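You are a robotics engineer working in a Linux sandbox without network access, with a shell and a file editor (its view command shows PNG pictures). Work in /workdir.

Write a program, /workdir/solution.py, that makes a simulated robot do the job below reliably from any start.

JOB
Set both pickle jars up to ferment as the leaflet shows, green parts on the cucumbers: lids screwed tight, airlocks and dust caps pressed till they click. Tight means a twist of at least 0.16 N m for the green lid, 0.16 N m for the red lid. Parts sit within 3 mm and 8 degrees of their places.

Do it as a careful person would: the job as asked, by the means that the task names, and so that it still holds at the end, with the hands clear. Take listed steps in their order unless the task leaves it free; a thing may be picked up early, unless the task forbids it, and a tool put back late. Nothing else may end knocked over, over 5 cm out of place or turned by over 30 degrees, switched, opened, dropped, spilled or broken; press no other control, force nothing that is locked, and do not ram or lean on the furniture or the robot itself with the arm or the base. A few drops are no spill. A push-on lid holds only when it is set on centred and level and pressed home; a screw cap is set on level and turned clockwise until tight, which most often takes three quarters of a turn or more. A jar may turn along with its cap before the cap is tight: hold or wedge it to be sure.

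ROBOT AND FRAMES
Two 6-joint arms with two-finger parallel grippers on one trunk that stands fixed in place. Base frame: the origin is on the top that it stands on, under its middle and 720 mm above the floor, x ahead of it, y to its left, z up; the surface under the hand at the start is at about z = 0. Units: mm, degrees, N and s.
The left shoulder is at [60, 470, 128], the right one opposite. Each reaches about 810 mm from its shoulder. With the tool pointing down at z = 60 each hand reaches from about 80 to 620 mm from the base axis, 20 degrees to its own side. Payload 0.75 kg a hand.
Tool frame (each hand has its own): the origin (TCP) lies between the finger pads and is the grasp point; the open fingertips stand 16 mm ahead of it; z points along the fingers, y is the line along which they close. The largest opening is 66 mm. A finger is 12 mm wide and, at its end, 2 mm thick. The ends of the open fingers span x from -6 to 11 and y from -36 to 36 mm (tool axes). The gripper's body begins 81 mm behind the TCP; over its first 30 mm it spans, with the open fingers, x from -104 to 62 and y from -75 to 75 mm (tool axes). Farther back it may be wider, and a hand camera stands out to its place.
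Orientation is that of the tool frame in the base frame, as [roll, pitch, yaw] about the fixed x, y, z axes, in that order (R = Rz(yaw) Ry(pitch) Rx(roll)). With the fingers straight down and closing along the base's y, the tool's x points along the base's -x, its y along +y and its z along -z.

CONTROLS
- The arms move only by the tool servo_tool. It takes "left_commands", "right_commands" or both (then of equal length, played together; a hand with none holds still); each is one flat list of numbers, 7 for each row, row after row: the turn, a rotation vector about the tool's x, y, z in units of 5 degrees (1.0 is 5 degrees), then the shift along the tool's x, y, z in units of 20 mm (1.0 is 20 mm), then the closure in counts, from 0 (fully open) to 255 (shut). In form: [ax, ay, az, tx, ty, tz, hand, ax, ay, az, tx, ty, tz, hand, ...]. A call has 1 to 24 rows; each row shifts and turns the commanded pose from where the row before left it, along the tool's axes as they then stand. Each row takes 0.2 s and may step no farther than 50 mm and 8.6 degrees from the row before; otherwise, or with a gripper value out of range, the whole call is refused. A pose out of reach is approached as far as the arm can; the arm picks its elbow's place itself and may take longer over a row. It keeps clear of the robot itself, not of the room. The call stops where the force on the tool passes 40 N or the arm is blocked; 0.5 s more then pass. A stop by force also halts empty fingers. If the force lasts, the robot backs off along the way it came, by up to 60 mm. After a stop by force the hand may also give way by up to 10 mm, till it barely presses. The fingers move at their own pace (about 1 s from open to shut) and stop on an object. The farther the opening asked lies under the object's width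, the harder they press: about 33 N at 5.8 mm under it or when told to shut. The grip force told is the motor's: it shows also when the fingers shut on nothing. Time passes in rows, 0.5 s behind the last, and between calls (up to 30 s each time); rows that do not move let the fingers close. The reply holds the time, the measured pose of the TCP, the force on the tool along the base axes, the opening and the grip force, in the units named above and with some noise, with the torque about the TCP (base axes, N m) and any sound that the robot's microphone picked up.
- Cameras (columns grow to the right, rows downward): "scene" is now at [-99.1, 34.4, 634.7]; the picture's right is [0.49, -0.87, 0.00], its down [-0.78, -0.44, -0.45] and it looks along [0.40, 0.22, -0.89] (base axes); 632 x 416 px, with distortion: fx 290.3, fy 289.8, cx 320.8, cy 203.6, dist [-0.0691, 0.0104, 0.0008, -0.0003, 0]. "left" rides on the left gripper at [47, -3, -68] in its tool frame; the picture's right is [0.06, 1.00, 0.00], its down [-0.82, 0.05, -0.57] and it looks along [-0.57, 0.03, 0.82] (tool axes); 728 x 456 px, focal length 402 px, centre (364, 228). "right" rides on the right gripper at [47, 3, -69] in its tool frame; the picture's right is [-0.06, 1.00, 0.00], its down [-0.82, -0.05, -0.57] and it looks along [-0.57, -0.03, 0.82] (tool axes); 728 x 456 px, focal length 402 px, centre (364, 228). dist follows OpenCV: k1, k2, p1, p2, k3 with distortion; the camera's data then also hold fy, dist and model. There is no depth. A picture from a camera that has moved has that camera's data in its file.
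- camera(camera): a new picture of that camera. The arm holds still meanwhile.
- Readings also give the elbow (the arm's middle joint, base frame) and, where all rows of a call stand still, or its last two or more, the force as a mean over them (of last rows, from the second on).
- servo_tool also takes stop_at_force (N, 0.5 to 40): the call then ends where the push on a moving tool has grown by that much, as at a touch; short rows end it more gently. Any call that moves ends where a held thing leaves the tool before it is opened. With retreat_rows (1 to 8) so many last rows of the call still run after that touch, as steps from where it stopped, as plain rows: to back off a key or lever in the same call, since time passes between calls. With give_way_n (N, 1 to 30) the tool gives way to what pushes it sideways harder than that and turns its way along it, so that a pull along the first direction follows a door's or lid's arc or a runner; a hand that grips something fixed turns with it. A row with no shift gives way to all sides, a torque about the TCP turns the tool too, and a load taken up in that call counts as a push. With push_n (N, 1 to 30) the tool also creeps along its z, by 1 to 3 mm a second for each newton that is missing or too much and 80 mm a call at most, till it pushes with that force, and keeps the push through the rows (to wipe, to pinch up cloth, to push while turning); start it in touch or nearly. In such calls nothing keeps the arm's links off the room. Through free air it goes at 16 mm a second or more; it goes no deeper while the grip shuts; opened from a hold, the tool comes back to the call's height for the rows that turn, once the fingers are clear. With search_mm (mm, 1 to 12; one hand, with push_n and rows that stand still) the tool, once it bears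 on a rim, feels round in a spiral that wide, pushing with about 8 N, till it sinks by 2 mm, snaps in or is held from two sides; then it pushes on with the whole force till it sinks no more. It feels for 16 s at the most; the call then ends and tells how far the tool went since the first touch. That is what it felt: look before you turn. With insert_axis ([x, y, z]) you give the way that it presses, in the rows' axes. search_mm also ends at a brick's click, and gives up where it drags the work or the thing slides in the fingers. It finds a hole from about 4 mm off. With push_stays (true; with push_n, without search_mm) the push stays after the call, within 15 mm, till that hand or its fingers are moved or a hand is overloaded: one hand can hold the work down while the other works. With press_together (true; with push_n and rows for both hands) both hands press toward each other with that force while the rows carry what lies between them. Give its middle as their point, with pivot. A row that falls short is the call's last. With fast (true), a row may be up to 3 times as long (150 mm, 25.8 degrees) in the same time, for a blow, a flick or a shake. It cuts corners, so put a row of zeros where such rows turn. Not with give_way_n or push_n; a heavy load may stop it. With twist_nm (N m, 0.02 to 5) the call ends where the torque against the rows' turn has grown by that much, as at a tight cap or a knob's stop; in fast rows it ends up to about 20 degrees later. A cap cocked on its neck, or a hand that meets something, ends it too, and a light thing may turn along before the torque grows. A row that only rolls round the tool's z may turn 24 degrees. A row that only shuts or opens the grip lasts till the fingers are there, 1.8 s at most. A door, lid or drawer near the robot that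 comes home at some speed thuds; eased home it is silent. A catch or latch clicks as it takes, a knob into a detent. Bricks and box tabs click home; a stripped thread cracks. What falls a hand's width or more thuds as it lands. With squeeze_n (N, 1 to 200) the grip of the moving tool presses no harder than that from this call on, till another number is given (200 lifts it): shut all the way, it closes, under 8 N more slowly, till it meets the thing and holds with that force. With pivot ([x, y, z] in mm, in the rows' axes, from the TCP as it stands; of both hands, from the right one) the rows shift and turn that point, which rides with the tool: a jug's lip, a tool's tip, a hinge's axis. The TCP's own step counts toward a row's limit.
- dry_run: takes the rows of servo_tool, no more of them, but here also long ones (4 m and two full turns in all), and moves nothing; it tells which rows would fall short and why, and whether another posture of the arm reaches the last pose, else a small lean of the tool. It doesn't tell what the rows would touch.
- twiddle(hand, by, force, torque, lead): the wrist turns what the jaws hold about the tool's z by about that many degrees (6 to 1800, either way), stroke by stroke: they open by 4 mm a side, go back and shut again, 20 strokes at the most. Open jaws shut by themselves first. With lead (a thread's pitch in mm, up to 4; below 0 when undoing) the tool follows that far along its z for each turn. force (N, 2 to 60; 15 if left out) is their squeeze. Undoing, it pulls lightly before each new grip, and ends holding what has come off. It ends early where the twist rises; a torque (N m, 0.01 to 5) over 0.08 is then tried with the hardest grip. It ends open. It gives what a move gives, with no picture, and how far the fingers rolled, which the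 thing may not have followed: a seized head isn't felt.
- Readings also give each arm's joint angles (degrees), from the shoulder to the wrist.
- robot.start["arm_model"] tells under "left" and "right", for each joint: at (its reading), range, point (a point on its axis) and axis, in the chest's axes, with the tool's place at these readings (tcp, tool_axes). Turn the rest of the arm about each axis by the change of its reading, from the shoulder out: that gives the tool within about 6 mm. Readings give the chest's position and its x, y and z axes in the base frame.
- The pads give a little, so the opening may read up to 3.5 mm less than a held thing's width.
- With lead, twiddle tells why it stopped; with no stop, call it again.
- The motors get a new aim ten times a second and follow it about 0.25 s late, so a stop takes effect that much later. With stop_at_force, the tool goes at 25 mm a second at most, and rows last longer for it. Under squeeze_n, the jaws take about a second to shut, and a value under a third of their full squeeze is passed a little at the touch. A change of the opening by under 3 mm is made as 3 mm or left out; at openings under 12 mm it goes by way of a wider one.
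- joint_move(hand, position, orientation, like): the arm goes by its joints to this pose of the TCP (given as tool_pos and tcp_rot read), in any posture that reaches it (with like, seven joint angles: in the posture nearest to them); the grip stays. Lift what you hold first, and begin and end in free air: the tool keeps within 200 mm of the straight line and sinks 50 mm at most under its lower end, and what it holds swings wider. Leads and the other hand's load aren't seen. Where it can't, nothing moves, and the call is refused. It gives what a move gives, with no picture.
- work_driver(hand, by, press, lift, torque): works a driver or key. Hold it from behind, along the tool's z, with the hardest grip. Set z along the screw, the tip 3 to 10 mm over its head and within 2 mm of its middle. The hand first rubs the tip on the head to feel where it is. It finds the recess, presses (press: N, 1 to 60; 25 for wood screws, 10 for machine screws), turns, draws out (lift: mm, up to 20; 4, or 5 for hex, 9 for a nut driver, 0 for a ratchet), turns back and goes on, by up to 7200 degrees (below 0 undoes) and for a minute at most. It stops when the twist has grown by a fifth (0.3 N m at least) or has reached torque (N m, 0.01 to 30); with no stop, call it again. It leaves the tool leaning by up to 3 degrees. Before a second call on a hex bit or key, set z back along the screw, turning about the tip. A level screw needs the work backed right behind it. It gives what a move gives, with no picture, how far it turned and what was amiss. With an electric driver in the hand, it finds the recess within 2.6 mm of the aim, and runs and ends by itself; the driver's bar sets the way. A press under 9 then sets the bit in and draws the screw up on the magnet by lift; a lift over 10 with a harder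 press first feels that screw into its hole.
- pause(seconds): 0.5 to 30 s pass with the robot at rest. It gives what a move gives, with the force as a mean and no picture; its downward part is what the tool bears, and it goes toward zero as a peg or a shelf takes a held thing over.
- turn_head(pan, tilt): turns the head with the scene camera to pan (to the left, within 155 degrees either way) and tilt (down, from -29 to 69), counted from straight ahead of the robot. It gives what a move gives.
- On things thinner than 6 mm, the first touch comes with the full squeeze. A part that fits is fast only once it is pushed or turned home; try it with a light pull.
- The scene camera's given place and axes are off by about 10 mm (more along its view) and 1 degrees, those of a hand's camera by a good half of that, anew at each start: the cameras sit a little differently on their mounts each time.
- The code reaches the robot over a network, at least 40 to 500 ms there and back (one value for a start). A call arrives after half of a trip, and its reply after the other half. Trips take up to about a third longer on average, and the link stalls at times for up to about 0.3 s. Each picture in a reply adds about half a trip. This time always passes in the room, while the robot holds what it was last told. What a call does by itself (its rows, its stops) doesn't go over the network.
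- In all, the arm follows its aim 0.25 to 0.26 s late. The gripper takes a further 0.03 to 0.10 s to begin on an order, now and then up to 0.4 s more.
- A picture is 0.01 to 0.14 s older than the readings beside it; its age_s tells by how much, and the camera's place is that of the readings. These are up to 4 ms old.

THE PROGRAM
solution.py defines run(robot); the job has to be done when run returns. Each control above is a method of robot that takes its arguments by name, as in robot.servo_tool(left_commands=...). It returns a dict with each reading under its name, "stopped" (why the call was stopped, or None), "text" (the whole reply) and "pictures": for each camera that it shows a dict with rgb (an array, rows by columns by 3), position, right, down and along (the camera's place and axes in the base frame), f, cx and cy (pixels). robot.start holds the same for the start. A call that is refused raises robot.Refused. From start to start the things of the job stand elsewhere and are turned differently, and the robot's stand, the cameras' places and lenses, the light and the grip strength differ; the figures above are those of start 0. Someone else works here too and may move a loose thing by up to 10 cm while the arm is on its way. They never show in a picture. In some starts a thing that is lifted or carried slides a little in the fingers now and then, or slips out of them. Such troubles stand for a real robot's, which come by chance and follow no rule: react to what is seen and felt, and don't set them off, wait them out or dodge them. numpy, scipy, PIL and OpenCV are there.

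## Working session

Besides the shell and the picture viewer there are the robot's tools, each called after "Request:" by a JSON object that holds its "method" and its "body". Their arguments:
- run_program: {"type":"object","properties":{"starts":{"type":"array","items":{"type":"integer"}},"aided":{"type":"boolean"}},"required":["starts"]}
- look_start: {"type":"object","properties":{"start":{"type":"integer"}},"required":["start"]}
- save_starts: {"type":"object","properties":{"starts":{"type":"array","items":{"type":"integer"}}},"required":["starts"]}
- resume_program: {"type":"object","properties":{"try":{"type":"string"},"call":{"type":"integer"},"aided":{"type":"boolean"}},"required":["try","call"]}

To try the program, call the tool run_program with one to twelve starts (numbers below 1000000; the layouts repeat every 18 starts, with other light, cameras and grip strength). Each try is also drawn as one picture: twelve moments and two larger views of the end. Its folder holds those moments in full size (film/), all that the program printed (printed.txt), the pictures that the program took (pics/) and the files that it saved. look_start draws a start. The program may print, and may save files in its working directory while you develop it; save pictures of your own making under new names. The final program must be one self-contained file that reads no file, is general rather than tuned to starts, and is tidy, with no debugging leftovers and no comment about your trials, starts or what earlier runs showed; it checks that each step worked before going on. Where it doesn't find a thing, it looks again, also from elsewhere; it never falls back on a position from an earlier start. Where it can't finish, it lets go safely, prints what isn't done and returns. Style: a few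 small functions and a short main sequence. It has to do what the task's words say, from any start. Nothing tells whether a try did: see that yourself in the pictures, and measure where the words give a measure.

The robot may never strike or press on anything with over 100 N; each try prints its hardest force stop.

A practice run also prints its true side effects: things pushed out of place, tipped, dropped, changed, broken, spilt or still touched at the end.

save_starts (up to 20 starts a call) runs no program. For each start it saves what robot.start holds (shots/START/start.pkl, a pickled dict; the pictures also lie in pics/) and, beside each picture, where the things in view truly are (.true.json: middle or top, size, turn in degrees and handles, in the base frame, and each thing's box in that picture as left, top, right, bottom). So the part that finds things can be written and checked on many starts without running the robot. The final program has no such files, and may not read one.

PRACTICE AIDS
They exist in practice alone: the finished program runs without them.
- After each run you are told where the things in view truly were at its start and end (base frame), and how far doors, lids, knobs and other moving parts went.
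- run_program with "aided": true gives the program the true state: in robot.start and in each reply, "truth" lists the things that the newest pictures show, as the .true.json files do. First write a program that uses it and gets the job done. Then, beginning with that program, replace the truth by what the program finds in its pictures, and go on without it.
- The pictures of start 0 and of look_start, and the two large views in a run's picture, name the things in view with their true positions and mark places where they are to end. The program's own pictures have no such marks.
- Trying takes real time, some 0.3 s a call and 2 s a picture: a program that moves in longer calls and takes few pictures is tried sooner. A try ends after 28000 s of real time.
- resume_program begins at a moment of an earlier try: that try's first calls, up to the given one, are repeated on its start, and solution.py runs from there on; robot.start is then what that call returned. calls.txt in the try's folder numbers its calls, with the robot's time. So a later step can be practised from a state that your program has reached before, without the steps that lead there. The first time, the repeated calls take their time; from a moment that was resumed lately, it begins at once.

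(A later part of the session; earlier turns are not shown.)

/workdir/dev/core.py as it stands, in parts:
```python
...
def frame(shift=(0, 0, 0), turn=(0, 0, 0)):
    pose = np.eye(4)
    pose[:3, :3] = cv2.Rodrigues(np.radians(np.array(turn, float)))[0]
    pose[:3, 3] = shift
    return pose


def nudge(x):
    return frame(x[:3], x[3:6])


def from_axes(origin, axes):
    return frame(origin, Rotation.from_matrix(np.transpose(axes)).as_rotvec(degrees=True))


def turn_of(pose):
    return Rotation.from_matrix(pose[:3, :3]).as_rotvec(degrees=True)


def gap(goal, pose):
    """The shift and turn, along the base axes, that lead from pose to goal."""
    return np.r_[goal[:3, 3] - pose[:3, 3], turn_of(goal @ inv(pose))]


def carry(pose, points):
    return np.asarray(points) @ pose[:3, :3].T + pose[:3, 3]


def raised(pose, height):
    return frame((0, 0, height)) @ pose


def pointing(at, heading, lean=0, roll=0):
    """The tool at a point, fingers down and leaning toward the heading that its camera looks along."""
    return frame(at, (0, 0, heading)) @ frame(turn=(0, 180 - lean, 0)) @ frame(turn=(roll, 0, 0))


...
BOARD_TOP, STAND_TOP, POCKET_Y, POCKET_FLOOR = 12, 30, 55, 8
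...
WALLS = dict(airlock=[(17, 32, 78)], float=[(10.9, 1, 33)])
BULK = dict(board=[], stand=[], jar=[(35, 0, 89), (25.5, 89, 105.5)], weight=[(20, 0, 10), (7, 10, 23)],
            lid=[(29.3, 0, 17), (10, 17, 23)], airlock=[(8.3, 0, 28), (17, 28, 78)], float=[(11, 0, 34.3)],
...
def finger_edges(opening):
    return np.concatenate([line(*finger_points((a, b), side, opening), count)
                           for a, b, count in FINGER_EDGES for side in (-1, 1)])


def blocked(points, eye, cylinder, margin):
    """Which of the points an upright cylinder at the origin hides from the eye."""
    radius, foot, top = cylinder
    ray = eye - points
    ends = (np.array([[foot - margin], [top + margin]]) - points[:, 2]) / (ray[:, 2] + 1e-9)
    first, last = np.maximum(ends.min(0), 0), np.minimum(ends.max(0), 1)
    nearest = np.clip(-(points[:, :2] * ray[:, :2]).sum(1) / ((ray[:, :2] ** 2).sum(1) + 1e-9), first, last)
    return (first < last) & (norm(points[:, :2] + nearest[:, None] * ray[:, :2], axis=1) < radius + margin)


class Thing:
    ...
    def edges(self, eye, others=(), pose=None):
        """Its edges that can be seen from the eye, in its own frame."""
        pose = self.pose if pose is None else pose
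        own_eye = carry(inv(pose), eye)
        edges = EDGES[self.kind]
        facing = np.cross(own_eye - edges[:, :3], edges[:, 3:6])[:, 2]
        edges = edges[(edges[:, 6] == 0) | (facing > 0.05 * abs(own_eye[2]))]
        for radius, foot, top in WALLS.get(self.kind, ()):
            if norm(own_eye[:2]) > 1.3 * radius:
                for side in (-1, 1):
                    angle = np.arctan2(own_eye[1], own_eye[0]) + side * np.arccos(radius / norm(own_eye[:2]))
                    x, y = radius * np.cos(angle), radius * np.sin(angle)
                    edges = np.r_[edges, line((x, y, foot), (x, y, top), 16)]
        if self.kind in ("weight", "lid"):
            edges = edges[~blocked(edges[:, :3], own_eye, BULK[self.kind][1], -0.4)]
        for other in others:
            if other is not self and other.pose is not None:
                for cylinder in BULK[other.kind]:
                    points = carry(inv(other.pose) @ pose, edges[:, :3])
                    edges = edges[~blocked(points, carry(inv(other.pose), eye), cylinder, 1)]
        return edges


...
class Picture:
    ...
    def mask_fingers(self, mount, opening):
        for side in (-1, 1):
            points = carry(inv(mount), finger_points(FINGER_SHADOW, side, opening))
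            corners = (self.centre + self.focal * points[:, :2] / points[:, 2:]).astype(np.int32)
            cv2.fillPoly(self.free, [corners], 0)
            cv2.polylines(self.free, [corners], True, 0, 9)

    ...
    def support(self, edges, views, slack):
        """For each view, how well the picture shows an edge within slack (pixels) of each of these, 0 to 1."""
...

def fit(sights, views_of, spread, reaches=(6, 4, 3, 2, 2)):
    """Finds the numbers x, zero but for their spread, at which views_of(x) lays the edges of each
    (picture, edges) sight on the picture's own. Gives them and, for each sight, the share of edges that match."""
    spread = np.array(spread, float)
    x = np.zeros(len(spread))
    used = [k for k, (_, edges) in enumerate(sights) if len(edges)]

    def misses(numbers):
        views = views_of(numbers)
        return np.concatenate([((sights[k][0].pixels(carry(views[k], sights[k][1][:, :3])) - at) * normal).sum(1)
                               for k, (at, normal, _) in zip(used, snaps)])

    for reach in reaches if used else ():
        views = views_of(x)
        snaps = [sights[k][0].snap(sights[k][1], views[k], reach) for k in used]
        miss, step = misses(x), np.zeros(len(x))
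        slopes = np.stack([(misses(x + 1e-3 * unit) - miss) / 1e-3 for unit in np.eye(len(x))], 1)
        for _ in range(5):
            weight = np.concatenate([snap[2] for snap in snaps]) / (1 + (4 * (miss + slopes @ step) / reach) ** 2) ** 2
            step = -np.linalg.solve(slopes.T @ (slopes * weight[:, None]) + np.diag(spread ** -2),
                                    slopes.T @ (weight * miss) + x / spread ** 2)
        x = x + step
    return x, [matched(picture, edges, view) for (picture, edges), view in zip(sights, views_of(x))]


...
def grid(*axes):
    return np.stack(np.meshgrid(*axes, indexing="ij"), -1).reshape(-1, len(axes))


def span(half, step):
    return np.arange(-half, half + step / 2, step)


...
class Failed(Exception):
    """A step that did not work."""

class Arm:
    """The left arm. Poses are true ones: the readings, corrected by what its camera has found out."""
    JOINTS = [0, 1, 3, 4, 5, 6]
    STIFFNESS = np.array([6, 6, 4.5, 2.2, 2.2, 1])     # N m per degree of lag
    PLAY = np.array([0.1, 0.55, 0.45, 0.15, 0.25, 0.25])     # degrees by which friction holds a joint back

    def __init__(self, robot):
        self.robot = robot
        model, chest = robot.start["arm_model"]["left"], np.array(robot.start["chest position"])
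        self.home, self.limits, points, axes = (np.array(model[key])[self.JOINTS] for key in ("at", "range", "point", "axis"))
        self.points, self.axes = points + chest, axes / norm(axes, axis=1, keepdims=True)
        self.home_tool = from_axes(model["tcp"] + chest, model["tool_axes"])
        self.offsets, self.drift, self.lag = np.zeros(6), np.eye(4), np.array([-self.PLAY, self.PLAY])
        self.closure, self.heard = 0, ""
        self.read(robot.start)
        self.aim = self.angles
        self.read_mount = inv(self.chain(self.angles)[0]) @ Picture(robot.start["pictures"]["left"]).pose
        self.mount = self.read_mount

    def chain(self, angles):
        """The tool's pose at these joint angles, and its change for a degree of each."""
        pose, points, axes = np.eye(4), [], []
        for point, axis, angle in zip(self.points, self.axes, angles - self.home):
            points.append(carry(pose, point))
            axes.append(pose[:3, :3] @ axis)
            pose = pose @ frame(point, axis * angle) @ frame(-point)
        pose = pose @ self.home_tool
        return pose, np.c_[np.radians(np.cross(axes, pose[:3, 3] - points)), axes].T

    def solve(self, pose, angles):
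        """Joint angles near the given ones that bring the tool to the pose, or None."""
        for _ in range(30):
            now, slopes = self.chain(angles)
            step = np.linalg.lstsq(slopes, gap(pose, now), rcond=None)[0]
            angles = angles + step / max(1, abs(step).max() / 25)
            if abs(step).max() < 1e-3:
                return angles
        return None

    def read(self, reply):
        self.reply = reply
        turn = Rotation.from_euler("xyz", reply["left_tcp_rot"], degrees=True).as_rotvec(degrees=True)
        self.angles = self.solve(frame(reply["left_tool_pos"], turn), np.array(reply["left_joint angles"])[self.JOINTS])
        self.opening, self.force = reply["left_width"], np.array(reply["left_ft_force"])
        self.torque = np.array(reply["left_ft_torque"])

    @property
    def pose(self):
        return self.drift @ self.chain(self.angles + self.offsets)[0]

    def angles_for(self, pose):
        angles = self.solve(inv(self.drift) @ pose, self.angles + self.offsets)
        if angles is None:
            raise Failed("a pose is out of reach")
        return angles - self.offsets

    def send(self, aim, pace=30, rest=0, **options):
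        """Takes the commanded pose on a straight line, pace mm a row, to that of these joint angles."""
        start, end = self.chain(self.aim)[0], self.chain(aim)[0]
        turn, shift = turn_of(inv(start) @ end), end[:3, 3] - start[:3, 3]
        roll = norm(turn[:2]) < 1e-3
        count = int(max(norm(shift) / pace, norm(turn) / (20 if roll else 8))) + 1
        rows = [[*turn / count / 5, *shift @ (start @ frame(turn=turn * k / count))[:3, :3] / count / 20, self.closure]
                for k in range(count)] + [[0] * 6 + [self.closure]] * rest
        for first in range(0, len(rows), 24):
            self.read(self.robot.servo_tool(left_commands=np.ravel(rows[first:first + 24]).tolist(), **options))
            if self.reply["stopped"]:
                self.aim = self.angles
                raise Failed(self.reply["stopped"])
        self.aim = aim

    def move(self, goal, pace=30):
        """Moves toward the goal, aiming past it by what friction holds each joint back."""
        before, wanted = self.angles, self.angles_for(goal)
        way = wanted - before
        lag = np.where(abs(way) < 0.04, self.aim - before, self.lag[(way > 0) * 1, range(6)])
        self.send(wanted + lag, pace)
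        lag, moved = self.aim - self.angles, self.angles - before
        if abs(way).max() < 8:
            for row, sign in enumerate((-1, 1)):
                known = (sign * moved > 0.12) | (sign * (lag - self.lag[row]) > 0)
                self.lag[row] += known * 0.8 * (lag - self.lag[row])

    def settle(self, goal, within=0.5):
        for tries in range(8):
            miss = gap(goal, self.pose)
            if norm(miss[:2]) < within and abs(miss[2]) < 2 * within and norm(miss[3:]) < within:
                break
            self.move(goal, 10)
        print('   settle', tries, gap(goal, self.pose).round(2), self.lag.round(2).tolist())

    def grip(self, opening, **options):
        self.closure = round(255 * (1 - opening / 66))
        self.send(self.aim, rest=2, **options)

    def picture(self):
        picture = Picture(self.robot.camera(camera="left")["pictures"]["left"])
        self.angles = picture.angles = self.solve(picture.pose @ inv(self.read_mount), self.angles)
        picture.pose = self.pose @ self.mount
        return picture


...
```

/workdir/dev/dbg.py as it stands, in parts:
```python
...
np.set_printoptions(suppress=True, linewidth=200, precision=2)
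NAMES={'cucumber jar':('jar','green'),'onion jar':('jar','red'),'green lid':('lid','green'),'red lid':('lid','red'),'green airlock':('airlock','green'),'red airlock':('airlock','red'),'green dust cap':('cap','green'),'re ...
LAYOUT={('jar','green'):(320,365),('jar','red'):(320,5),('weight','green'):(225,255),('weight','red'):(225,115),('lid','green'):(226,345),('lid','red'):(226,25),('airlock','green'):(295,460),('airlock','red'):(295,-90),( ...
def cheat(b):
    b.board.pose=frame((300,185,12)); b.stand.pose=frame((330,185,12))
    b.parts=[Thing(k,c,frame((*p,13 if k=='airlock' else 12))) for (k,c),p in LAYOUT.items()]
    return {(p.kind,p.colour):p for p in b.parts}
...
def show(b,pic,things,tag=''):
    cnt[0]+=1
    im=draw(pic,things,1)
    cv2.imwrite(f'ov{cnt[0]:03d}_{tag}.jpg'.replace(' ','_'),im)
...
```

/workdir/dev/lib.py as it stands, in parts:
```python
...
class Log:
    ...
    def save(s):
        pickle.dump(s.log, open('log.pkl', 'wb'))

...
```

```bash
cd /workdir
python3 - <<'EOF'
import re
s=open('dev/core.py').read()
# fit with a start value
s=s.replace('''def fit(sights, views_of, spread, reaches=(6, 4, 3, 2, 2)):''','''def fit(sights, views_of, spread, reaches=(6, 4, 3, 2, 2), start=0):''').replace("    x = np.zeros(len(spread))\n","    x = np.zeros(len(spread)) + start\n")
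s=s.replace('''BULK = dict(board=[], stand=[], jar''','''BULK = dict(board=[], stand=[(56, 0, STAND_TOP, y) for y in (-65, 0, 65)], jar''')
s=s.replace('''    radius, foot, top = cylinder
    ray = eye - points
''','''    radius, foot, top, y = (*cylinder, 0)[:4]
    ray, points = eye - points, points - (0, y, 0)
''')
s=s.replace('''            if other is not self and other.pose is not None:''','''            if other is not self and other.pose is not None and (other.kind != "stand" or self.kind == "board"):''')
a=s.index('class Arm:'); 
s=s[:a]+'''class Arm:
    """The left arm. Poses are true ones: the readings, corrected by what its camera has found out."""
    JOINTS = [0, 1, 3, 4, 5, 6]
    STIFFNESS = np.array([6, 6, 4.5, 2.2, 2.2, 1])     # N m per degree of lag
    # Degrees by which each joint trails its aim when it turns back or forth, and the shoulder's more per metre of reach.
    LAG = np.array([[-0.15, 0.34, -0.9, -0.1, -0.2, -0.2], [0.12, 0.74, -0.1, 0.18, 0.15, 0.15]])
    SAG = np.array([[0, -4.8, 0, 0, 0, 0], [0, -2.4, 0, 0, 0, 0]])
    REACH = 596     # from the shoulder to the wrist

    def __init__(self, robot):
        self.robot = robot
        model, chest = robot.start["arm_model"]["left"], np.array(robot.start["chest position"])
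        self.home, self.limits, points, axes = (np.array(model[key])[self.JOINTS] for key in ("at", "range", "point", "axis"))
        self.points, self.axes = points + chest, axes / norm(axes, axis=1, keepdims=True)
        self.home_tool = from_axes(model["tcp"] + chest, model["tool_axes"])
        self.shoulder, self.wrist = self.points[1], carry(inv(self.home_tool), self.points[4])
        self.offsets, self.drift, self.extra_lag = np.zeros(6), np.eye(4), np.zeros((2, 6))
        self.closure, self.sounds = 0, []
        self.read(robot.start)
        self.read_mount = inv(self.chain(self.angles)[0]) @ Picture(robot.start["pictures"]["left"]).pose
        self.mount = self.read_mount
        self.anchor()

    def chain(self, angles):
        """The tool's pose at these joint angles, and its change for a degree of each."""
        pose, points, axes = np.eye(4), [], []
        for point, axis, angle in zip(self.points, self.axes, angles - self.home):
            points.append(carry(pose, point))
            axes.append(pose[:3, :3] @ axis)
            pose = pose @ frame(point, axis * angle) @ frame(-point)
        pose = pose @ self.home_tool
        return pose, np.c_[np.radians(np.cross(axes, pose[:3, 3] - points)), axes].T

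    def solve(self, pose, angles):
        """Joint angles near the given ones that bring the tool to the pose."""
        for _ in range(40):
            now, slopes = self.chain(angles)
            step = np.linalg.lstsq(slopes, gap(pose, now), rcond=None)[0]
            angles = angles + step / max(1, abs(step).max() / 25)
            if abs(step).max() < 1e-3:
                return angles
        raise Failed("a pose is out of reach")

    def read(self, reply):
        self.reply = reply
        turn = Rotation.from_euler("xyz", reply["left_tcp_rot"], degrees=True).as_rotvec(degrees=True)
        self.angles = self.solve(frame(reply["left_tool_pos"], turn), np.array(reply["left_joint angles"])[self.JOINTS])
        self.opening = reply["left_width"]
        self.force = np.array(reply.get("left_mean force", reply["left_ft_force"]))
        self.torque = np.array(reply["left_ft_torque"])
        extra = [l for l in reply["text"].split("\\n") if not l.startswith(("left_", "right_", "chest", "head pan", "time_s", "left joints allow"))]
        if extra: log('      TEXT', extra, [k for k in reply if not k.startswith(("left_", "right_", "chest", "head pan", "time_s"))])

    def anchor(self):
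        """Makes the commanded pose a known one; for free air."""
        self.aim = self.angles + self.lags().mean(0)
        pose = self.chain(self.aim)[0]
        self.read(self.robot.joint_move(
            hand="left", position=pose[:3, 3].tolist(), like=np.insert(self.aim, 2, 0).tolist(),
            orientation=Rotation.from_matrix(pose[:3, :3]).as_euler("xyz", degrees=True).tolist()))

    @property
    def pose(self):
        return self.drift @ self.chain(self.angles + self.offsets)[0]

    def angles_for(self, pose):
        return self.solve(inv(self.drift) @ pose, self.angles + self.offsets) - self.offsets

    def lags(self, angles=None):
        pose = self.chain(self.angles if angles is None else angles)[0]
        return self.LAG + self.SAG * norm((carry(pose, self.wrist) - self.shoulder)[:2]) / 1000 + self.extra_lag

    def headroom(self, pose):
        """How far the tool could rise from this pose; below zero where it is out of reach."""
        x, y, z = carry(pose, self.wrist) - self.shoulder
        room = self.REACH ** 2 - x * x - y * y
        return np.sign(room) * np.sqrt(abs(room)) - z

    def send(self, aims, pace=30, rest=0, **options):
        """Takes the commanded pose through those of these joint angles, on straight lines at pace mm a row."""
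        rows = []
        for aim in aims:
            start, end = self.chain(self.aim)[0], self.chain(aim)[0]
            turn, shift = turn_of(inv(start) @ end), end[:3, 3] - start[:3, 3]
            count = int(max(norm(shift) / pace, norm(turn) / (20 if norm(turn[:2]) < 1e-3 else 8))) + 1
            rows += [[*turn / count / 5, *shift @ (start @ frame(turn=turn * k / count))[:3, :3] / count / 20, self.closure]
                     for k in range(count)]
            self.aim = aim
        rows += [[0] * 6 + [self.closure]] * rest
        for first in range(0, len(rows), 24):
            self.read(self.robot.servo_tool(left_commands=np.ravel(rows[first:first + 24]).tolist(), **options))
            if self.reply["stopped"]:
                self.aim = self.angles + self.lags().mean(0)
                raise Failed(self.reply["stopped"])

    def move(self, goal, pace=30, learn=True, rest=0):
        """Moves toward the goal, aiming past it by what friction and weight hold each joint back."""
        before, wanted = self.angles, self.angles_for(goal)
        way, lags = wanted - before, self.lags(wanted)
        self.send([wanted + np.where(abs(way) < 0.05, np.clip(self.aim - before, *lags), lags[(way > 0) * 1, range(6)])], pace, rest)
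        if learn and abs(way).max() < 12:
            signs, surplus = np.array([[-1], [1]]), self.aim - self.angles - lags
            self.extra_lag += 0.6 * surplus * ((signs * (self.angles - before) > 0.12) | (signs * surplus > 0))

    def settle(self, goal, within=0.6, tip=(0, 0, 0)):
        """Moves until the tip, a point in the tool's frame, is over its place."""
        for tries in range(9):
            miss = gap(goal @ frame(tip), self.pose @ frame(tip))
            if norm(miss[:2]) < within * (1 + tries / 10) and abs(miss[2]) < 2.5 * within and norm(miss[3:]) < 0.3 + within:
                break
            self.move(goal, 10)
        log('   settle', tries, miss.round(2), self.extra_lag.round(2).tolist())

    def travel(self, goal, height):
        """Goes up to the height, as far as the arm reaches, across, and down to the goal."""
        start, aims, angles = self.pose, [], self.angles + self.offsets
        way = gap(goal, start)
        level = max(height, goal[2, 3])
        poses = []
        for part in np.linspace(0, 1, int(max(norm(way[:2]) / 35, norm(way[3:]) / 7.5)) + 2):
            pose = frame(start[:3, 3] + part * way[:3], part * way[3:]) @ frame(turn=turn_of(start))
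            poses.append(raised(pose, min(max(level, start[2, 3] * (1 - part)) - pose[2, 3], self.headroom(pose))))
        for pose in poses:
            angles = self.solve(pose, angles)
            aims.append(angles - self.offsets + self.lags(angles).mean(0))
        self.send(aims, 40)
        self.move(goal)

    def press(self, goal, force, pace=2):
        """Holds the tool at the goal and pushes straight down with that force."""
        wanted = self.angles_for(goal)
        drop = self.chain(wanted)[1][2]
        lags = self.lags(wanted)
        lag = np.where(abs(drop) > 1, lags[(drop < 0) * 1, range(6)], np.clip(self.aim - self.angles, *lags))
        self.send([wanted + lag - force * np.degrees(drop) / 1000 / self.STIFFNESS], pace, rest=3)

    def grip(self, opening, **options):
        self.closure = round(255 * (1 - opening / 66))
        self.send([], rest=2, **options)

    def picture(self):
        picture = Picture(self.robot.camera(camera="left")["pictures"]["left"])
        self.angles = picture.angles = self.solve(picture.pose @ inv(self.read_mount), self.angles)
        picture.pose = self.pose @ self.mount
        return picture


# ---------------------------------------------------------------- looking

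class Bench:
    """What is known of the things, and the ways to find out more."""

    def __init__(self, robot):
        self.robot, self.arm = robot, Arm(robot)
        self.board, self.stand = Thing("board"), Thing("stand")
        self.parts, self.placed, self.held, self.in_hand = [], [], None, None

    @property
    def things(self):
        return [self.stand] + self.parts

    def calibrate(self):
        """Finds the joints' offsets and the camera's mount from pictures of the stand, the board and the fingers."""
        arm, fixed, sights = self.arm, [self.stand, self.board], []
        bearing = np.degrees(np.arctan2(*(self.stand.pose[:2, 3] - arm.shoulder[:2])[::-1]))
        guesses, pictures, x = [thing.pose for thing in fixed], [], np.zeros(18)

        def state(x):
            arm.offsets, arm.mount = np.r_[0, x[:5]], mount @ nudge(x[5:11])
            for thing, guess, (dx, dy, turn) in zip(fixed, guesses, x[11:17].reshape(2, 3)):
                thing.pose = guess @ frame((dx, dy, x[17]), (0, 0, turn))

        def views_of(x):
            state(x)
            eyes = [arm.chain(picture.angles + arm.offsets)[0] @ arm.mount @ nudge(slack)
                    for picture, slack in zip(pictures, x[18:].reshape(-1, 6))]
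            return [inv(arm.mount)] + [inv(eye) @ thing.pose for eye in eyes for thing in fixed]

        for heading, lean, roll, height in CALIBRATION_VIEWS:
            camera = pointing((0, 0, 0), bearing + heading, lean, roll) @ arm.mount
            ray = camera[:3, :3] @ (0, -0.3, 1)
            eye = carry(self.stand.pose, (0, 0, STAND_TOP)) + ray * height / ray[2]
            arm.move(frame(eye - camera[:3, 3]) @ camera @ inv(arm.mount), 40)
            if not pictures:
                sights.append(self.find_fingers())
                mount = arm.mount
            pictures.append(arm.picture())
            picture = pictures[-1]
            picture.mask_fingers(arm.mount, arm.opening)
            new = [(picture, thing.edges(eye, self.things)) for thing in fixed]
            wide = 8 if len(pictures) < 3 else 3
            slacks = [frame((0, 0, z), turn) for *turn, z in grid(span(wide, 0.5), span(wide, 0.5), span(6, 1.5), span(10, 10))]
            score = sum(picture.support(edges[::4], inv(picture.pose @ slacks) @ thing.pose, 3).sum(1)
                        for thing, (_, edges) in zip(fixed, new))
            seen = picture.pose @ slacks[score.argmax()]
            fine, match = fit(new, lambda x: [inv(seen @ nudge(x)) @ thing.pose for thing in fixed], [10] * 3 + [3] * 3, (8, 6, 4, 3))
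            sights += new
            spread = [1, 1, 3, 3, 3] + [1] * 3 + [0.5] * 3 + [20, 20, 3] * 2 + [0.5] + ([0.4] * 3 + [0.07] * 3) * len(pictures)
            x, match2 = fit(sights, views_of, spread, (5, 8, 5, 3, 2), np.r_[x, gap(inv(picture.pose) @ seen @ nudge(fine), np.eye(4))])
            log('calib', np.round(match, 2), x[:18].round(2), np.round(match2, 2))
        log('slacks', x[18:].reshape(-1, 6).round(2))
        state(x)
        return pictures

    def find_fingers(self):
        arm, picture, edges = self.arm, self.arm.picture(), finger_edges(self.arm.opening)
        trials = np.array([inv(arm.mount @ frame(shift)) for shift in grid(span(18, 1), span(18, 1), span(18, 3))])
        view = trials[picture.support(edges, trials, 5).mean(1).argmax()]
        x, match = fit([(picture, edges)], lambda x: [nudge(x) @ view], [4] * 3 + [1] * 3, (12, 8, 5, 3, 2))
        arm.mount = inv(nudge(x) @ view)
        log('mount', gap(inv(arm.read_mount) @ arm.mount, np.eye(4)).round(2), match)
        return picture, edges

    def look(self):
        """A picture from the hand, its pose put right by the things that stand still."""
        arm = self.arm
        arm.drift = np.eye(4)
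        picture, tool = arm.picture(), arm.pose
        picture.mask_fingers(arm.mount, arm.opening)
        if self.held:
            self.held.pose = tool @ self.in_hand
        fixed = [self.stand, self.board]
        sights = [(picture, thing.edges(picture.pose[:3, 3], self.things)) for thing in fixed]
        x, match = fit(sights, lambda x: [inv(tool @ nudge(x) @ arm.mount) @ thing.pose for thing in fixed],
                       [0.7] * 3 + [0.15] * 3, (5, 4, 3, 2, 2))
        arm.drift = tool @ nudge(x) @ inv(tool)
        picture.pose = arm.pose @ arm.mount
        if self.held:
            self.held.pose = arm.pose @ self.in_hand
        log('   look', x.round(2), np.round(match, 2))
        return picture

    def measure(self, thing, picture, search, spread):
        """Corrects a thing's pose by a picture: trials over search (rows of shift and turn), then a fit."""
        eye, view = picture.pose[:3, 3], inv(picture.pose) @ thing.pose
        if len(search):
            trials = np.array([view @ nudge(x) for x in search])
            view = trials[picture.support(thing.edges(eye), trials, 2).mean(1).argmax()]
        edges = thing.edges(eye, [p for p in self.parts if p is self.held], picture.pose @ view)
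        x, (match,) = fit([(picture, edges)], lambda x: [view @ nudge(x)], spread)
        old, thing.pose = thing.pose, picture.pose @ view @ nudge(x)
        log('   measure', thing.name, gap(thing.pose, old).round(2), round(match, 2))
        return match


CALIBRATION_VIEWS = [(30, 0, 0, 320), (-50, 10, 8, 290), (-50, -12, -8, 260), (40, 15, -8, 250), (100, -10, 8, 280), (40, -14, 8, 230)]


def log(*a):
    with open('dbg.txt', 'a') as f:
        print(*a, file=f)
'''
open('dev/core.py','w').write(s)
EOF
cat >> dev/dbg.py <<'EOF'
def truth(b,name,cam='scene'):
    r=b.robot.camera(camera=cam)
    tr=r.get('truth'); 
    if tr is None: return
    tr=tr['things'] if isinstance(tr,dict) else tr
    for t in tr:
        if name in t['name'] and (abs(t['centre'][0]-330)<60): log('   TRUTH',{k:v for k,v in t.items() if k not in('box','size')})
def own(b,t):
    m=frame((330,185,12))@inv(b.stand.pose)@t.pose
    log('   BELIEF',t.name,m[:3,3].round(1),turn_of(m).round(1))
def regist(b,old):
    for p in b.parts: p.pose=b.stand.pose@inv(old)@p.pose
EOF
cat > dev/exp.py <<'EOF'
from dbg import *
GRIP=dict(jar=(84,58),weight=(27.5,14),lid=(18.5,58.6),airlock=(72,34),float=(44,21.8),cap=(17.5,40.8))
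XY=[(x,y,0,0,0,0) for x,y in grid(span(6,1),span(6,1))]
def pick(b,t,head,lean=0,height=170):
    arm=b.arm; z,w=GRIP[t.kind]; log('PICK',t.name)
    def grasp(): 
        tip=carry(t.pose,(0,0,z-12))
        return pointing(tip,head,lean)@frame((0,0,-12))
    arm.travel(raised(grasp(),50),height)
    for h in (50,):
        pic=b.look(); b.measure(t,pic,XY,[2,2,0.5,0.01,0.01,3 if t.kind=='jar' else 0.01])
    arm.settle(raised(grasp(),30),1.5)
    arm.move(grasp(),10); arm.settle(grasp(),0.7)
    arm.grip(0); log('  gripped',arm.opening,arm.reply['left_grip_force'],arm.force,gap(grasp(),arm.pose))
    b.held,b.in_hand=t,inv(arm.pose)@t.pose
    arm.move(raised(grasp(),35),8); log('  lifted',arm.opening,arm.force)
    inhand(b)
def inhand(b,tag='held'):
    t=b.held; pic=b.look()
    b.measure(t,pic,[],[2,2,2,2,2,2 if t.kind=='jar' else 0.01]); b.in_hand=inv(b.arm.pose)@t.pose
    log('   in hand',b.in_hand[:3,3].round(2),'axis',np.degrees(b.in_hand[:3,2]).round(2))
    show(b,pic,[t,b.stand]+b.placed,t.name+tag); return pic
def goal_for(b,target,head):
    t=b.held
    g=target@inv(b.in_hand)
    if t.kind!='jar':
        now=np.degrees(np.arctan2(-g[1,0],-g[0,0])); g=target@frame(turn=(0,0,head-now))@inv(b.in_hand)
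    return g
def over(b,target,head,h,height):
    arm=b.arm
    arm.travel(raised(goal_for(b,target,head),h+12),height); inhand(b,'over')
    arm.move(raised(goal_for(b,target,head),h+3),8); arm.settle(raised(goal_for(b,target,head),h+3),0.8,b.in_hand[:3,3]); inhand(b,'near')
    g=goal_for(b,target,head); arm.settle(raised(g,h),0.5,b.in_hand[:3,3])
    return g
def lower(b,g,h,end,step=2.5,stop=6):
    arm=b.arm; arm.send([],rest=3); f0=arm.force; log('  lower from',h,f0)
    while h>end:
        h-=step
        arm.move(raised(g,h),3,learn=False,rest=2)
        tip=frame(b.in_hand[:3,3]) if b.held else np.eye(4)
        m=gap(arm.pose@tip,g@tip); log('    h',h,'at',m.round(1),'F',(arm.force-f0).round(1),arm.opening)
        if (arm.force-f0)[2]>stop: break
    return m[2],f0
def release(b,opening,up=45):
    arm=b.arm; t=b.held
    t.pose=arm.pose@b.in_hand; g=arm.pose
    arm.grip(opening); b.held=None; 
    if t not in b.placed: b.placed.append(t)
    arm.move(raised(g,up),8,learn=False); arm.grip(66)
    check(b,t)
def check(b,t):
    pic=b.look(); b.measure(t,pic,[(x,y,z,0,0,0) for x,y,z in grid(span(3,1),span(3,1),span(6,1.5))],[2,2,2,0.5,0.5,3 if t.kind=='jar' else 0.01]); own(b,t)
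    show(b,pic,[t,b.stand],t.name+'done'); truth(b,dict(cap='dust cap').get(t.kind,t.kind),'left')
EOF
cat > solution.py <<'EOF'
import sys; sys.path.insert(0,'/workdir/dev')
from exp import *
from lib import Log
def run(robot):
    robot=Log(robot)
    try: main(robot)
    finally: robot.save()
def main(robot):
    b=Bench(robot); P=cheat(b); arm=b.arm; old=b.stand.pose
    b.calibrate(); regist(b,old)
    for c,y in (('green',55),('red',-55)):
        t=P['jar',c]; pick(b,t,0,height=190)
        g=over(b,b.stand.pose@frame((0,y,8)),0,25,150)
        lower(b,g,25,-12); release(b,66)
    for c in ('green','red'):
        t=P['weight',c]; pick(b,t,-150 if c=='green' else -150,height=190)
        g=over(b,P['jar',c].pose@frame((0,0,81)),-45,28,190)
        lower(b,g,28,-6,stop=4); release(b,21)
    arm.move(raised(arm.pose,30))
    b.robot=arm.robot=None; pickle.dump((b,P),open('state.pkl','wb'))
EOF
```

```text
(no output)
```

Request:
{"method": "run_program", "body": {"starts": [1], "aided": true}}

```text
start 1: the program ran to its end; ended at 192 s after 155 calls; force stops 0; side effects: none; picture: runs/009_start1/film.png
truly, at the start (base frame, mm): cucumber jar middle [320.0, 365.0, 65.0], turned -90.0 degrees; pickle weight middle [225.0, 255.0, 24.0], turned -90.0 degrees; airlock float middle [220.0, 503.0, 29.0], turned -90.0 degrees; onion jar middle [320.0, 5.0, 65.0], turned -90.0 degrees; pickle weight middle [225.0, 115.0, 24.0], turned -90.0 degrees; airlock float middle [220.0, -133.0, 29.0], turned -90.0 degrees; green lid middle [226.0, 345.0, 24.0], turned -90.0 degrees; green airlock middle [295.0, 460.0, 51.0], turned -90.0 degrees; green dust cap middle [220.0, 433.0, 18.0], turned -90.0 degrees; red lid middle [226.0,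 25.0, 24.0], turned -90.0 degrees; red airlock middle [295.0, -90.0, 51.0], turned -90.0 degrees; red dust cap middle [220.0, -63.0, 18.0], turned -90.0 degrees; teal gym shorts middle [409.0, -324.0, 34.0], its own corners (two of the hem, then the upper outer ends) [[363.0, -314.0, 1.0], [372.0, -443.0, 1.0], [476.0, -442.0, 5.0], [502.0, -294.0, 2.0]], the middle of its top edge [429.0, -400.0, 1.0], 18% lying open; jar stand middle [330.0, 185.0, 27.0], turned -90.0 degrees; pickling board middle [300.0, 185.0, 11.0], turned -90.0 degrees; pickling leaflet middle [543.0, 540.0, 133.0], turned -91.0 degrees
truly, at the end (base frame, mm): cucumber jar middle [331.0, 239.0, 75.0], turned -90.0 degrees; pickle weight middle [331.0, 239.0, 114.0], turned 15.0 degrees; airlock float middle [220.0, 503.0, 29.0], turned -90.0 degrees; onion jar middle [331.0, 129.0, 75.0], turned -90.0 degrees; pickle weight middle [331.0, 129.0, 114.0], turned 18.0 degrees; airlock float middle [220.0, -133.0, 29.0], turned -90.0 degrees; green lid middle [226.0, 345.0, 24.0], turned -90.0 degrees; green airlock middle [295.0, 460.0, 51.0], turned -90.0 degrees; green dust cap middle [220.0, 433.0, 18.0], turned -90.0 degrees; red lid middle [226.0, 25.0, 24.0], turned -90.0 degrees; red airlock middle [295.0, -90.0, 51.0], turned -90.0 degrees; red dust cap middle [220.0, -63.0, 18.0], turned -90.0 degrees; jar stand middle [330.0, 185.0, 27.0], turned -90.0 degrees; pickling board middle [300.0, 185.0, 11.0], turned -90.0 degrees; teal gym shorts middle [409.0, -324.0, 34.0], its own corners (two of the hem, then the upper outer ends) [[363.0, -314.0, 1.0], [372.0, -443.0, 1.0], [476.0, -442.0, 5.0], [502.0, -294.0, 2.0]], the middle of its top edge [429.0, -400.0, 1.0], 18% lying open
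```

```bash
cd /workdir/runs/009_start1; cut -c1-210 dbg.txt | head -90
```

```text
mount [ 1.87  4.81 -9.45  0.4   0.98 -0.52] [np.float64(1.0)]
calib [0.98 1.  ] [ 0.02  0.06  3.71 -0.92 -0.04 -0.03  0.04 -0.    0.02  0.02 -0.   -4.64 -6.9   0.15 -5.26 -7.53  0.18  0.01] [1. 1. 1.]
calib [0.98 0.97] [-0.02  0.04  3.43 -0.67 -1.25  0.12  0.01  0.    0.   -0.07 -0.01 -3.77 -6.07 -1.09 -4.   -5.22 -1.13 -0.02] [1.   0.98 1.   0.98 0.98]
calib [0.9  0.99] [-0.2   0.32  3.48 -0.77 -1.36  0.18  0.06 -0.01  0.04 -0.1  -0.01 -4.65 -6.04 -1.19 -5.01 -5.55 -1.22 -0.13] [1.   0.98 1.   0.96 0.97 0.9  1.  ]
calib [0.98 0.92] [-0.14  0.26  3.44 -0.75 -1.32  0.19  0.   -0.01 -0.   -0.11 -0.01 -4.25 -6.1  -1.14 -4.63 -5.56 -1.17 -0.19] [1.   0.98 1.   0.96 0.97 0.91 0.99 0.98 0.92]
calib [0.89 1.  ] [-0.17  0.3   3.46 -0.78 -1.36  0.2   0.09 -0.02  0.05 -0.11 -0.01 -4.55 -6.1  -1.19 -4.94 -5.32 -1.22 -0.27] [1.   0.98 1.   0.96 0.98 0.91 0.99 0.98 0.92 0.9  1.  ]
calib [0.88 1.  ] [-0.09  0.22  3.45 -0.77 -1.33  0.2   0.05 -0.01  0.03 -0.11 -0.01 -4.29 -6.32 -1.17 -4.65 -5.55 -1.21 -0.25] [1.   0.98 1.   0.97 0.97 0.9  0.99 0.98 0.92 0.89 1.   0.88 1.  ]
slacks [[-0.05  0.06  0.01 -0.01 -0.03  0.01]
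 [-0.02  0.19  0.02 -0.01  0.   -0.02]
 [-0.15 -0.15 -0.18  0.03 -0.03  0.02]
 [ 0.11  0.01 -0.11 -0.03  0.01  0.04]
 [-0.18  0.06 -0.1   0.02 -0.01 -0.05]
 [ 0.01 -0.06  0.3   0.    0.   -0.  ]]
PICK green jar
   look [-0.82  0.61 -0.03 -0.02 -0.08 -0.07] [0.81 0.92]
   measure green jar [ 0.46 -0.36 -0.15  0.    0.    0.24] 0.81
   settle 1 [-0.4   0.09 -0.17 -0.01 -0.05  0.03] [[-0.03, 0.0, 0.0, 0.05, -0.21, 0.04], [0.02, -0.06, 0.18, 0.0, 0.0, 0.04]]
   settle 1 [ 0.09 -0.06  0.49 -0.25  0.   -0.02] [[-0.12, 0.0, 0.0, 0.2, -0.22, -0.23], [-0.11, -0.05, 0.19, 0.02, 0.0, -0.27]]
  gripped 57.8 26.8 [-1.01 -0.29  6.08] [-0.05 -0.26  0.97 -0.14 -0.07  0.28]
  lifted 57.8 [ 0.3 -0.3 -5.9]
   look [-0.84  0.56  0.14 -0.06 -0.05 -0.08] [0.82 0.2 ]
   measure green jar [0.14 0.64 0.52 0.29 0.02 0.17] 0.76
   in hand [-0.18  0.18 82.51] axis [  0.04  -0.15 -57.3 ]
   look [-0.39  0.8  -0.34 -0.01 -0.03 -0.06] [0.96 0.  ]
   measure green jar [ 0.01 -0.07  0.02 -0.05  0.    0.05] 0.67
   in hand [-0.19  0.1  82.49] axis [  0.04  -0.09 -57.3 ]
   settle 0 [ 0.73 -0.32  1.38 -0.22 -0.12  0.12] [[-0.12, -0.28, -0.08, 0.25, -0.11, -0.23], [-0.13, -0.16, -0.06, -0.01, -0.05, -0.28]]
   look [-0.41  0.81  0.1  -0.04 -0.04 -0.08] [0.93 0.  ]
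   measure green jar [ 0.04 -0.32 -0.03 -0.17 -0.01 -0.3 ] 0.71
   in hand [-0.24 -0.21 82.52] axis [  0.06   0.08 -57.3 ]
   settle 1 [ 0.28  0.29  1.22  0.1  -0.01  0.07] [[-0.12, -0.28, -0.08, 0.2, 0.07, -0.23], [-0.13, -0.16, -0.19, -0.01, -0.05, -0.22]]
  lower from 25 [ 0.41 -0.32 -2.03]
    h 22.5 at [-0.  -0.3 22.  -0.1 -0.1 -0. ] F [-0.1  0.2 -0.2] 57.8
    h 20.0 at [ 0.1 -0.5 19.  -0.1 -0.1 -0. ] F [-0.2 -0.2  0.4] 57.8
    h 17.5 at [ 1.   1.2 15.4  0.   0.2  0.1] F [-0.8  0.6 -0.4] 57.8
    h 15.0 at [ 0.1 -0.5 15.1  0.   0.   0.1] F [ 2.7 -2.4 -1.4] 57.8
    h 12.5 at [ 1.1  0.6 11.5  0.   0.1  0.2] F [-0.7  0.5 -0.4] 57.8
    h 10.0 at [ 0.  -0.1  8.8 -0.1  0.1  0.1] F [ 0.1 -0.3  0. ] 57.8
    h 7.5 at [ 0.3 -0.5  7.  -0.2 -0.1  0.1] F [-0.1  0.1 -0.2] 57.8
    h 5.0 at [-0.1  0.4  4.3  0.1  0.3  0.1] F [-0.7  0.4 -0.3] 57.8
    h 2.5 at [ 1.  -0.4  3.2 -0.1  0.1  0.1] F [-0.3  0.4 -0.1] 57.8
    h 0.0 at [ 1.3 -0.4  2.1 -0.  -0.   0.3] F [-1.1  0.7 12.2] 57.8
   look [-0.4   0.64 -0.28 -0.   -0.03 -0.04] [0.97 0.48]
   measure green jar [-0.2   0.08  0.11  0.12  0.2   0.14] 0.83
   BELIEF green jar [331.1 239.7  22.2] [0.1 0.2 0.4]
   TRUTH {'name': 'cucumber jar', 'centre': [331.0, 240.0, 75.0], 'yaw': -90.0, 'tilt': 0, 'foot_top_z': [22.0, 127.0]}
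   TRUTH {'name': 'onion jar', 'centre': [320.0, 5.0, 65.0], 'yaw': -90.0, 'tilt': 0, 'foot_top_z': [12.0, 117.0]}
   TRUTH {'name': 'jar stand', 'centre': [330.0, 185.0, 27.0], 'yaw': -90.0, 'tilt': 0, 'foot_top_z': [12.0, 42.0]}
PICK red jar
   look [ 0.24 -0.33  0.5  -0.04 -0.02 -0.1 ] [0.95 0.88]
   measure red jar [ 0.21 -0.75 -0.04  0.    0.   -0.28] 0.74
   settle 1 [-0.32  0.36 -3.4   0.29  0.24  0.04] [[-0.12, -0.15, -0.08, 0.2, 0.01, -0.23], [-0.13, -0.16, -0.05, 0.03, -0.05, -0.2]]
   settle 2 [ 0.09 -0.66  0.09 -0.1  -0.06 -0.01] [[-0.12, -0.11, -0.08, 0.2, 0.01, -0.23], [-0.13, -0.08, -0.05, 0.11, -0.23, -0.2]]
  gripped 57.9 26.9 [ 4.18 -7.29  0.53] [-0.12 -0.07 -2.83  0.49  0.26 -0.01]
  lifted 57.9 [-3.8  5.9 -5.5]
   look [ 0.14 -0.23  0.64 -0.02  0.01 -0.04] [0.97 0.16]
   measure red jar [-0.28 -0.23  0.4  -0.15  0.12  0.85] 0.74
   in hand [ 0.79  0.44 86.43] axis [ -0.38  -0.33 -57.29]
   look [-0.17  0.54  0.38 -0.04 -0.02  0.01] [0.68 0.  ]
   measure red jar [ 0.01 -0.13 -0.01 -0.08 -0.01  0.11] 0.72
   in hand [ 0.78  0.31 86.43] axis [ -0.37  -0.25 -57.29]
   settle 0 [ 0.19  0.   -0.2  -0.05  0.04  0.1 ] [[-0.12, -0.33, -0.2, 0.18, -0.03, -0.16], [-0.12, -0.17, -0.16, 0.12, 0.13, -0.19]]
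   look [-0.33  0.35  0.28 -0.03 -0.03  0.02] [0.72 0.  ]
   measure red jar [-0.01 -0.01 -0.01 -0.    0.01 -0.02] 0.72
   in hand [ 0.79  0.29 86.44] axis [ -0.38  -0.24 -57.29]
   settle 5 [-0.03 -0.62  0.69 -0.14 -0.15  0.09] [[-0.06, -0.47, -0.14, 0.09, -0.02, -0.05], [0.03, -0.29, -0.24, 0.13, -0.12, -0.08]]
  lower from 25 [ 3.2  -4.26 -3.62]
    h 22.5 at [ 0.2 -0.8 22.   0.1 -0.1 -0.1] F [-3.   5.1  0.6] 57.9
    h 20.0 at [ 0.2 -1.1 21.6 -0.  -0.   0. ] F [-3.   4.4  1.3] 57.9
    h 17.5 at [ 0.5 -1.3 19.  -0.  -0.1  0.1] F [-3.1  4.3  1.6] 57.9
    h 15.0 at [ 0.5 -1.  17.4 -0.  -0.1  0.1] F [-3.2  4.2  1.5] 57.9
    h 12.5 at [ 1.4 -0.9 13.8 -0.  -0.1  0.1] F [-3.3  4.1  1.6] 57.9
    h 10.0 at [ 0.7 -1.1 11.7 -0.   0.  -0.1] F [-3.4  4.5  1.2] 57.9
    h 7.5 at [ 0.8 -1.2  9.3 -0.2 -0.1  0.1] F [-2.6  4.3  1.7] 57.9
    h 5.0 at [ 1.1 -1.3  6.5 -0.2 -0.2  0.2] F [-3.4  4.8  1.8] 57.8
    h 2.5 at [ 1.4 -1.3  4.2 -0.1 -0.2  0.1] F [-3.1  5.4  2.2] 57.8
    h 0.0 at [ 1.5 -1.5  2.5 -0.2 -0.2  0.1] F [-3.1  5.1  8.4] 57.9
   look [-0.08 -0.08 -0.01  0.03 -0.02 -0.04] [0.56 0.52]
   measure red jar [-0.54 -0.29 -0.39  0.17  0.37 -0.65] 0.8
   BELIEF red jar [331.  128.2  22.2] [-0.1  0.2 -0.5]
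   TRUTH {'name': 'cucumber jar', 'centre': [331.0, 240.0, 75.0], 'yaw': -90.0, 'tilt': 0, 'foot_top_z': [22.0, 127.0]}
   TRUTH {'name': 'onion jar', 'centre': [331.0, 129.0, 75.0], 'yaw': -90.0, 'tilt': 0, 'foot_top_z': [22.0, 127.0]}
   TRUTH {'name': 'jar stand', 'centre': [330.0, 185.0, 27.0], 'yaw': -90.0, 'tilt': 0, 'foot_top_z': [12.0, 42.0]}
PICK green weight
   look [-0.39 -0.23 -1.44  0.03 -0.11 -0.03] [0.27 1.  ]
   measure green weight [-0.45 -0.19  0.25 -0.    0.    0.  ] 0.63
   settle 2 [-0.19  1.33 -1.8   0.17  0.29  0.02] [[-0.06, -0.36, -0.14, 0.12, 0.02, -0.05], [-0.09, -0.37, 0.28, 0.13, -0.17, -0.25]]
   settle 3 [ 0.12  0.83 -1.65  0.25  0.15  0.1 ] [[-0.15, -0.22, 0.01, 0.21, 0.22, -0.18], [-0.25, -0.23, 0.15, 0.08, 0.02, -0.49]]
  gripped 12.5 27.2 [ 1.86 -2.7  -0.78] [ 0.3  -0.04 -1.96  0.31  0.08  0.2 ]
  lifted 12.5 [ 0.6  0.1 -3.5]
```

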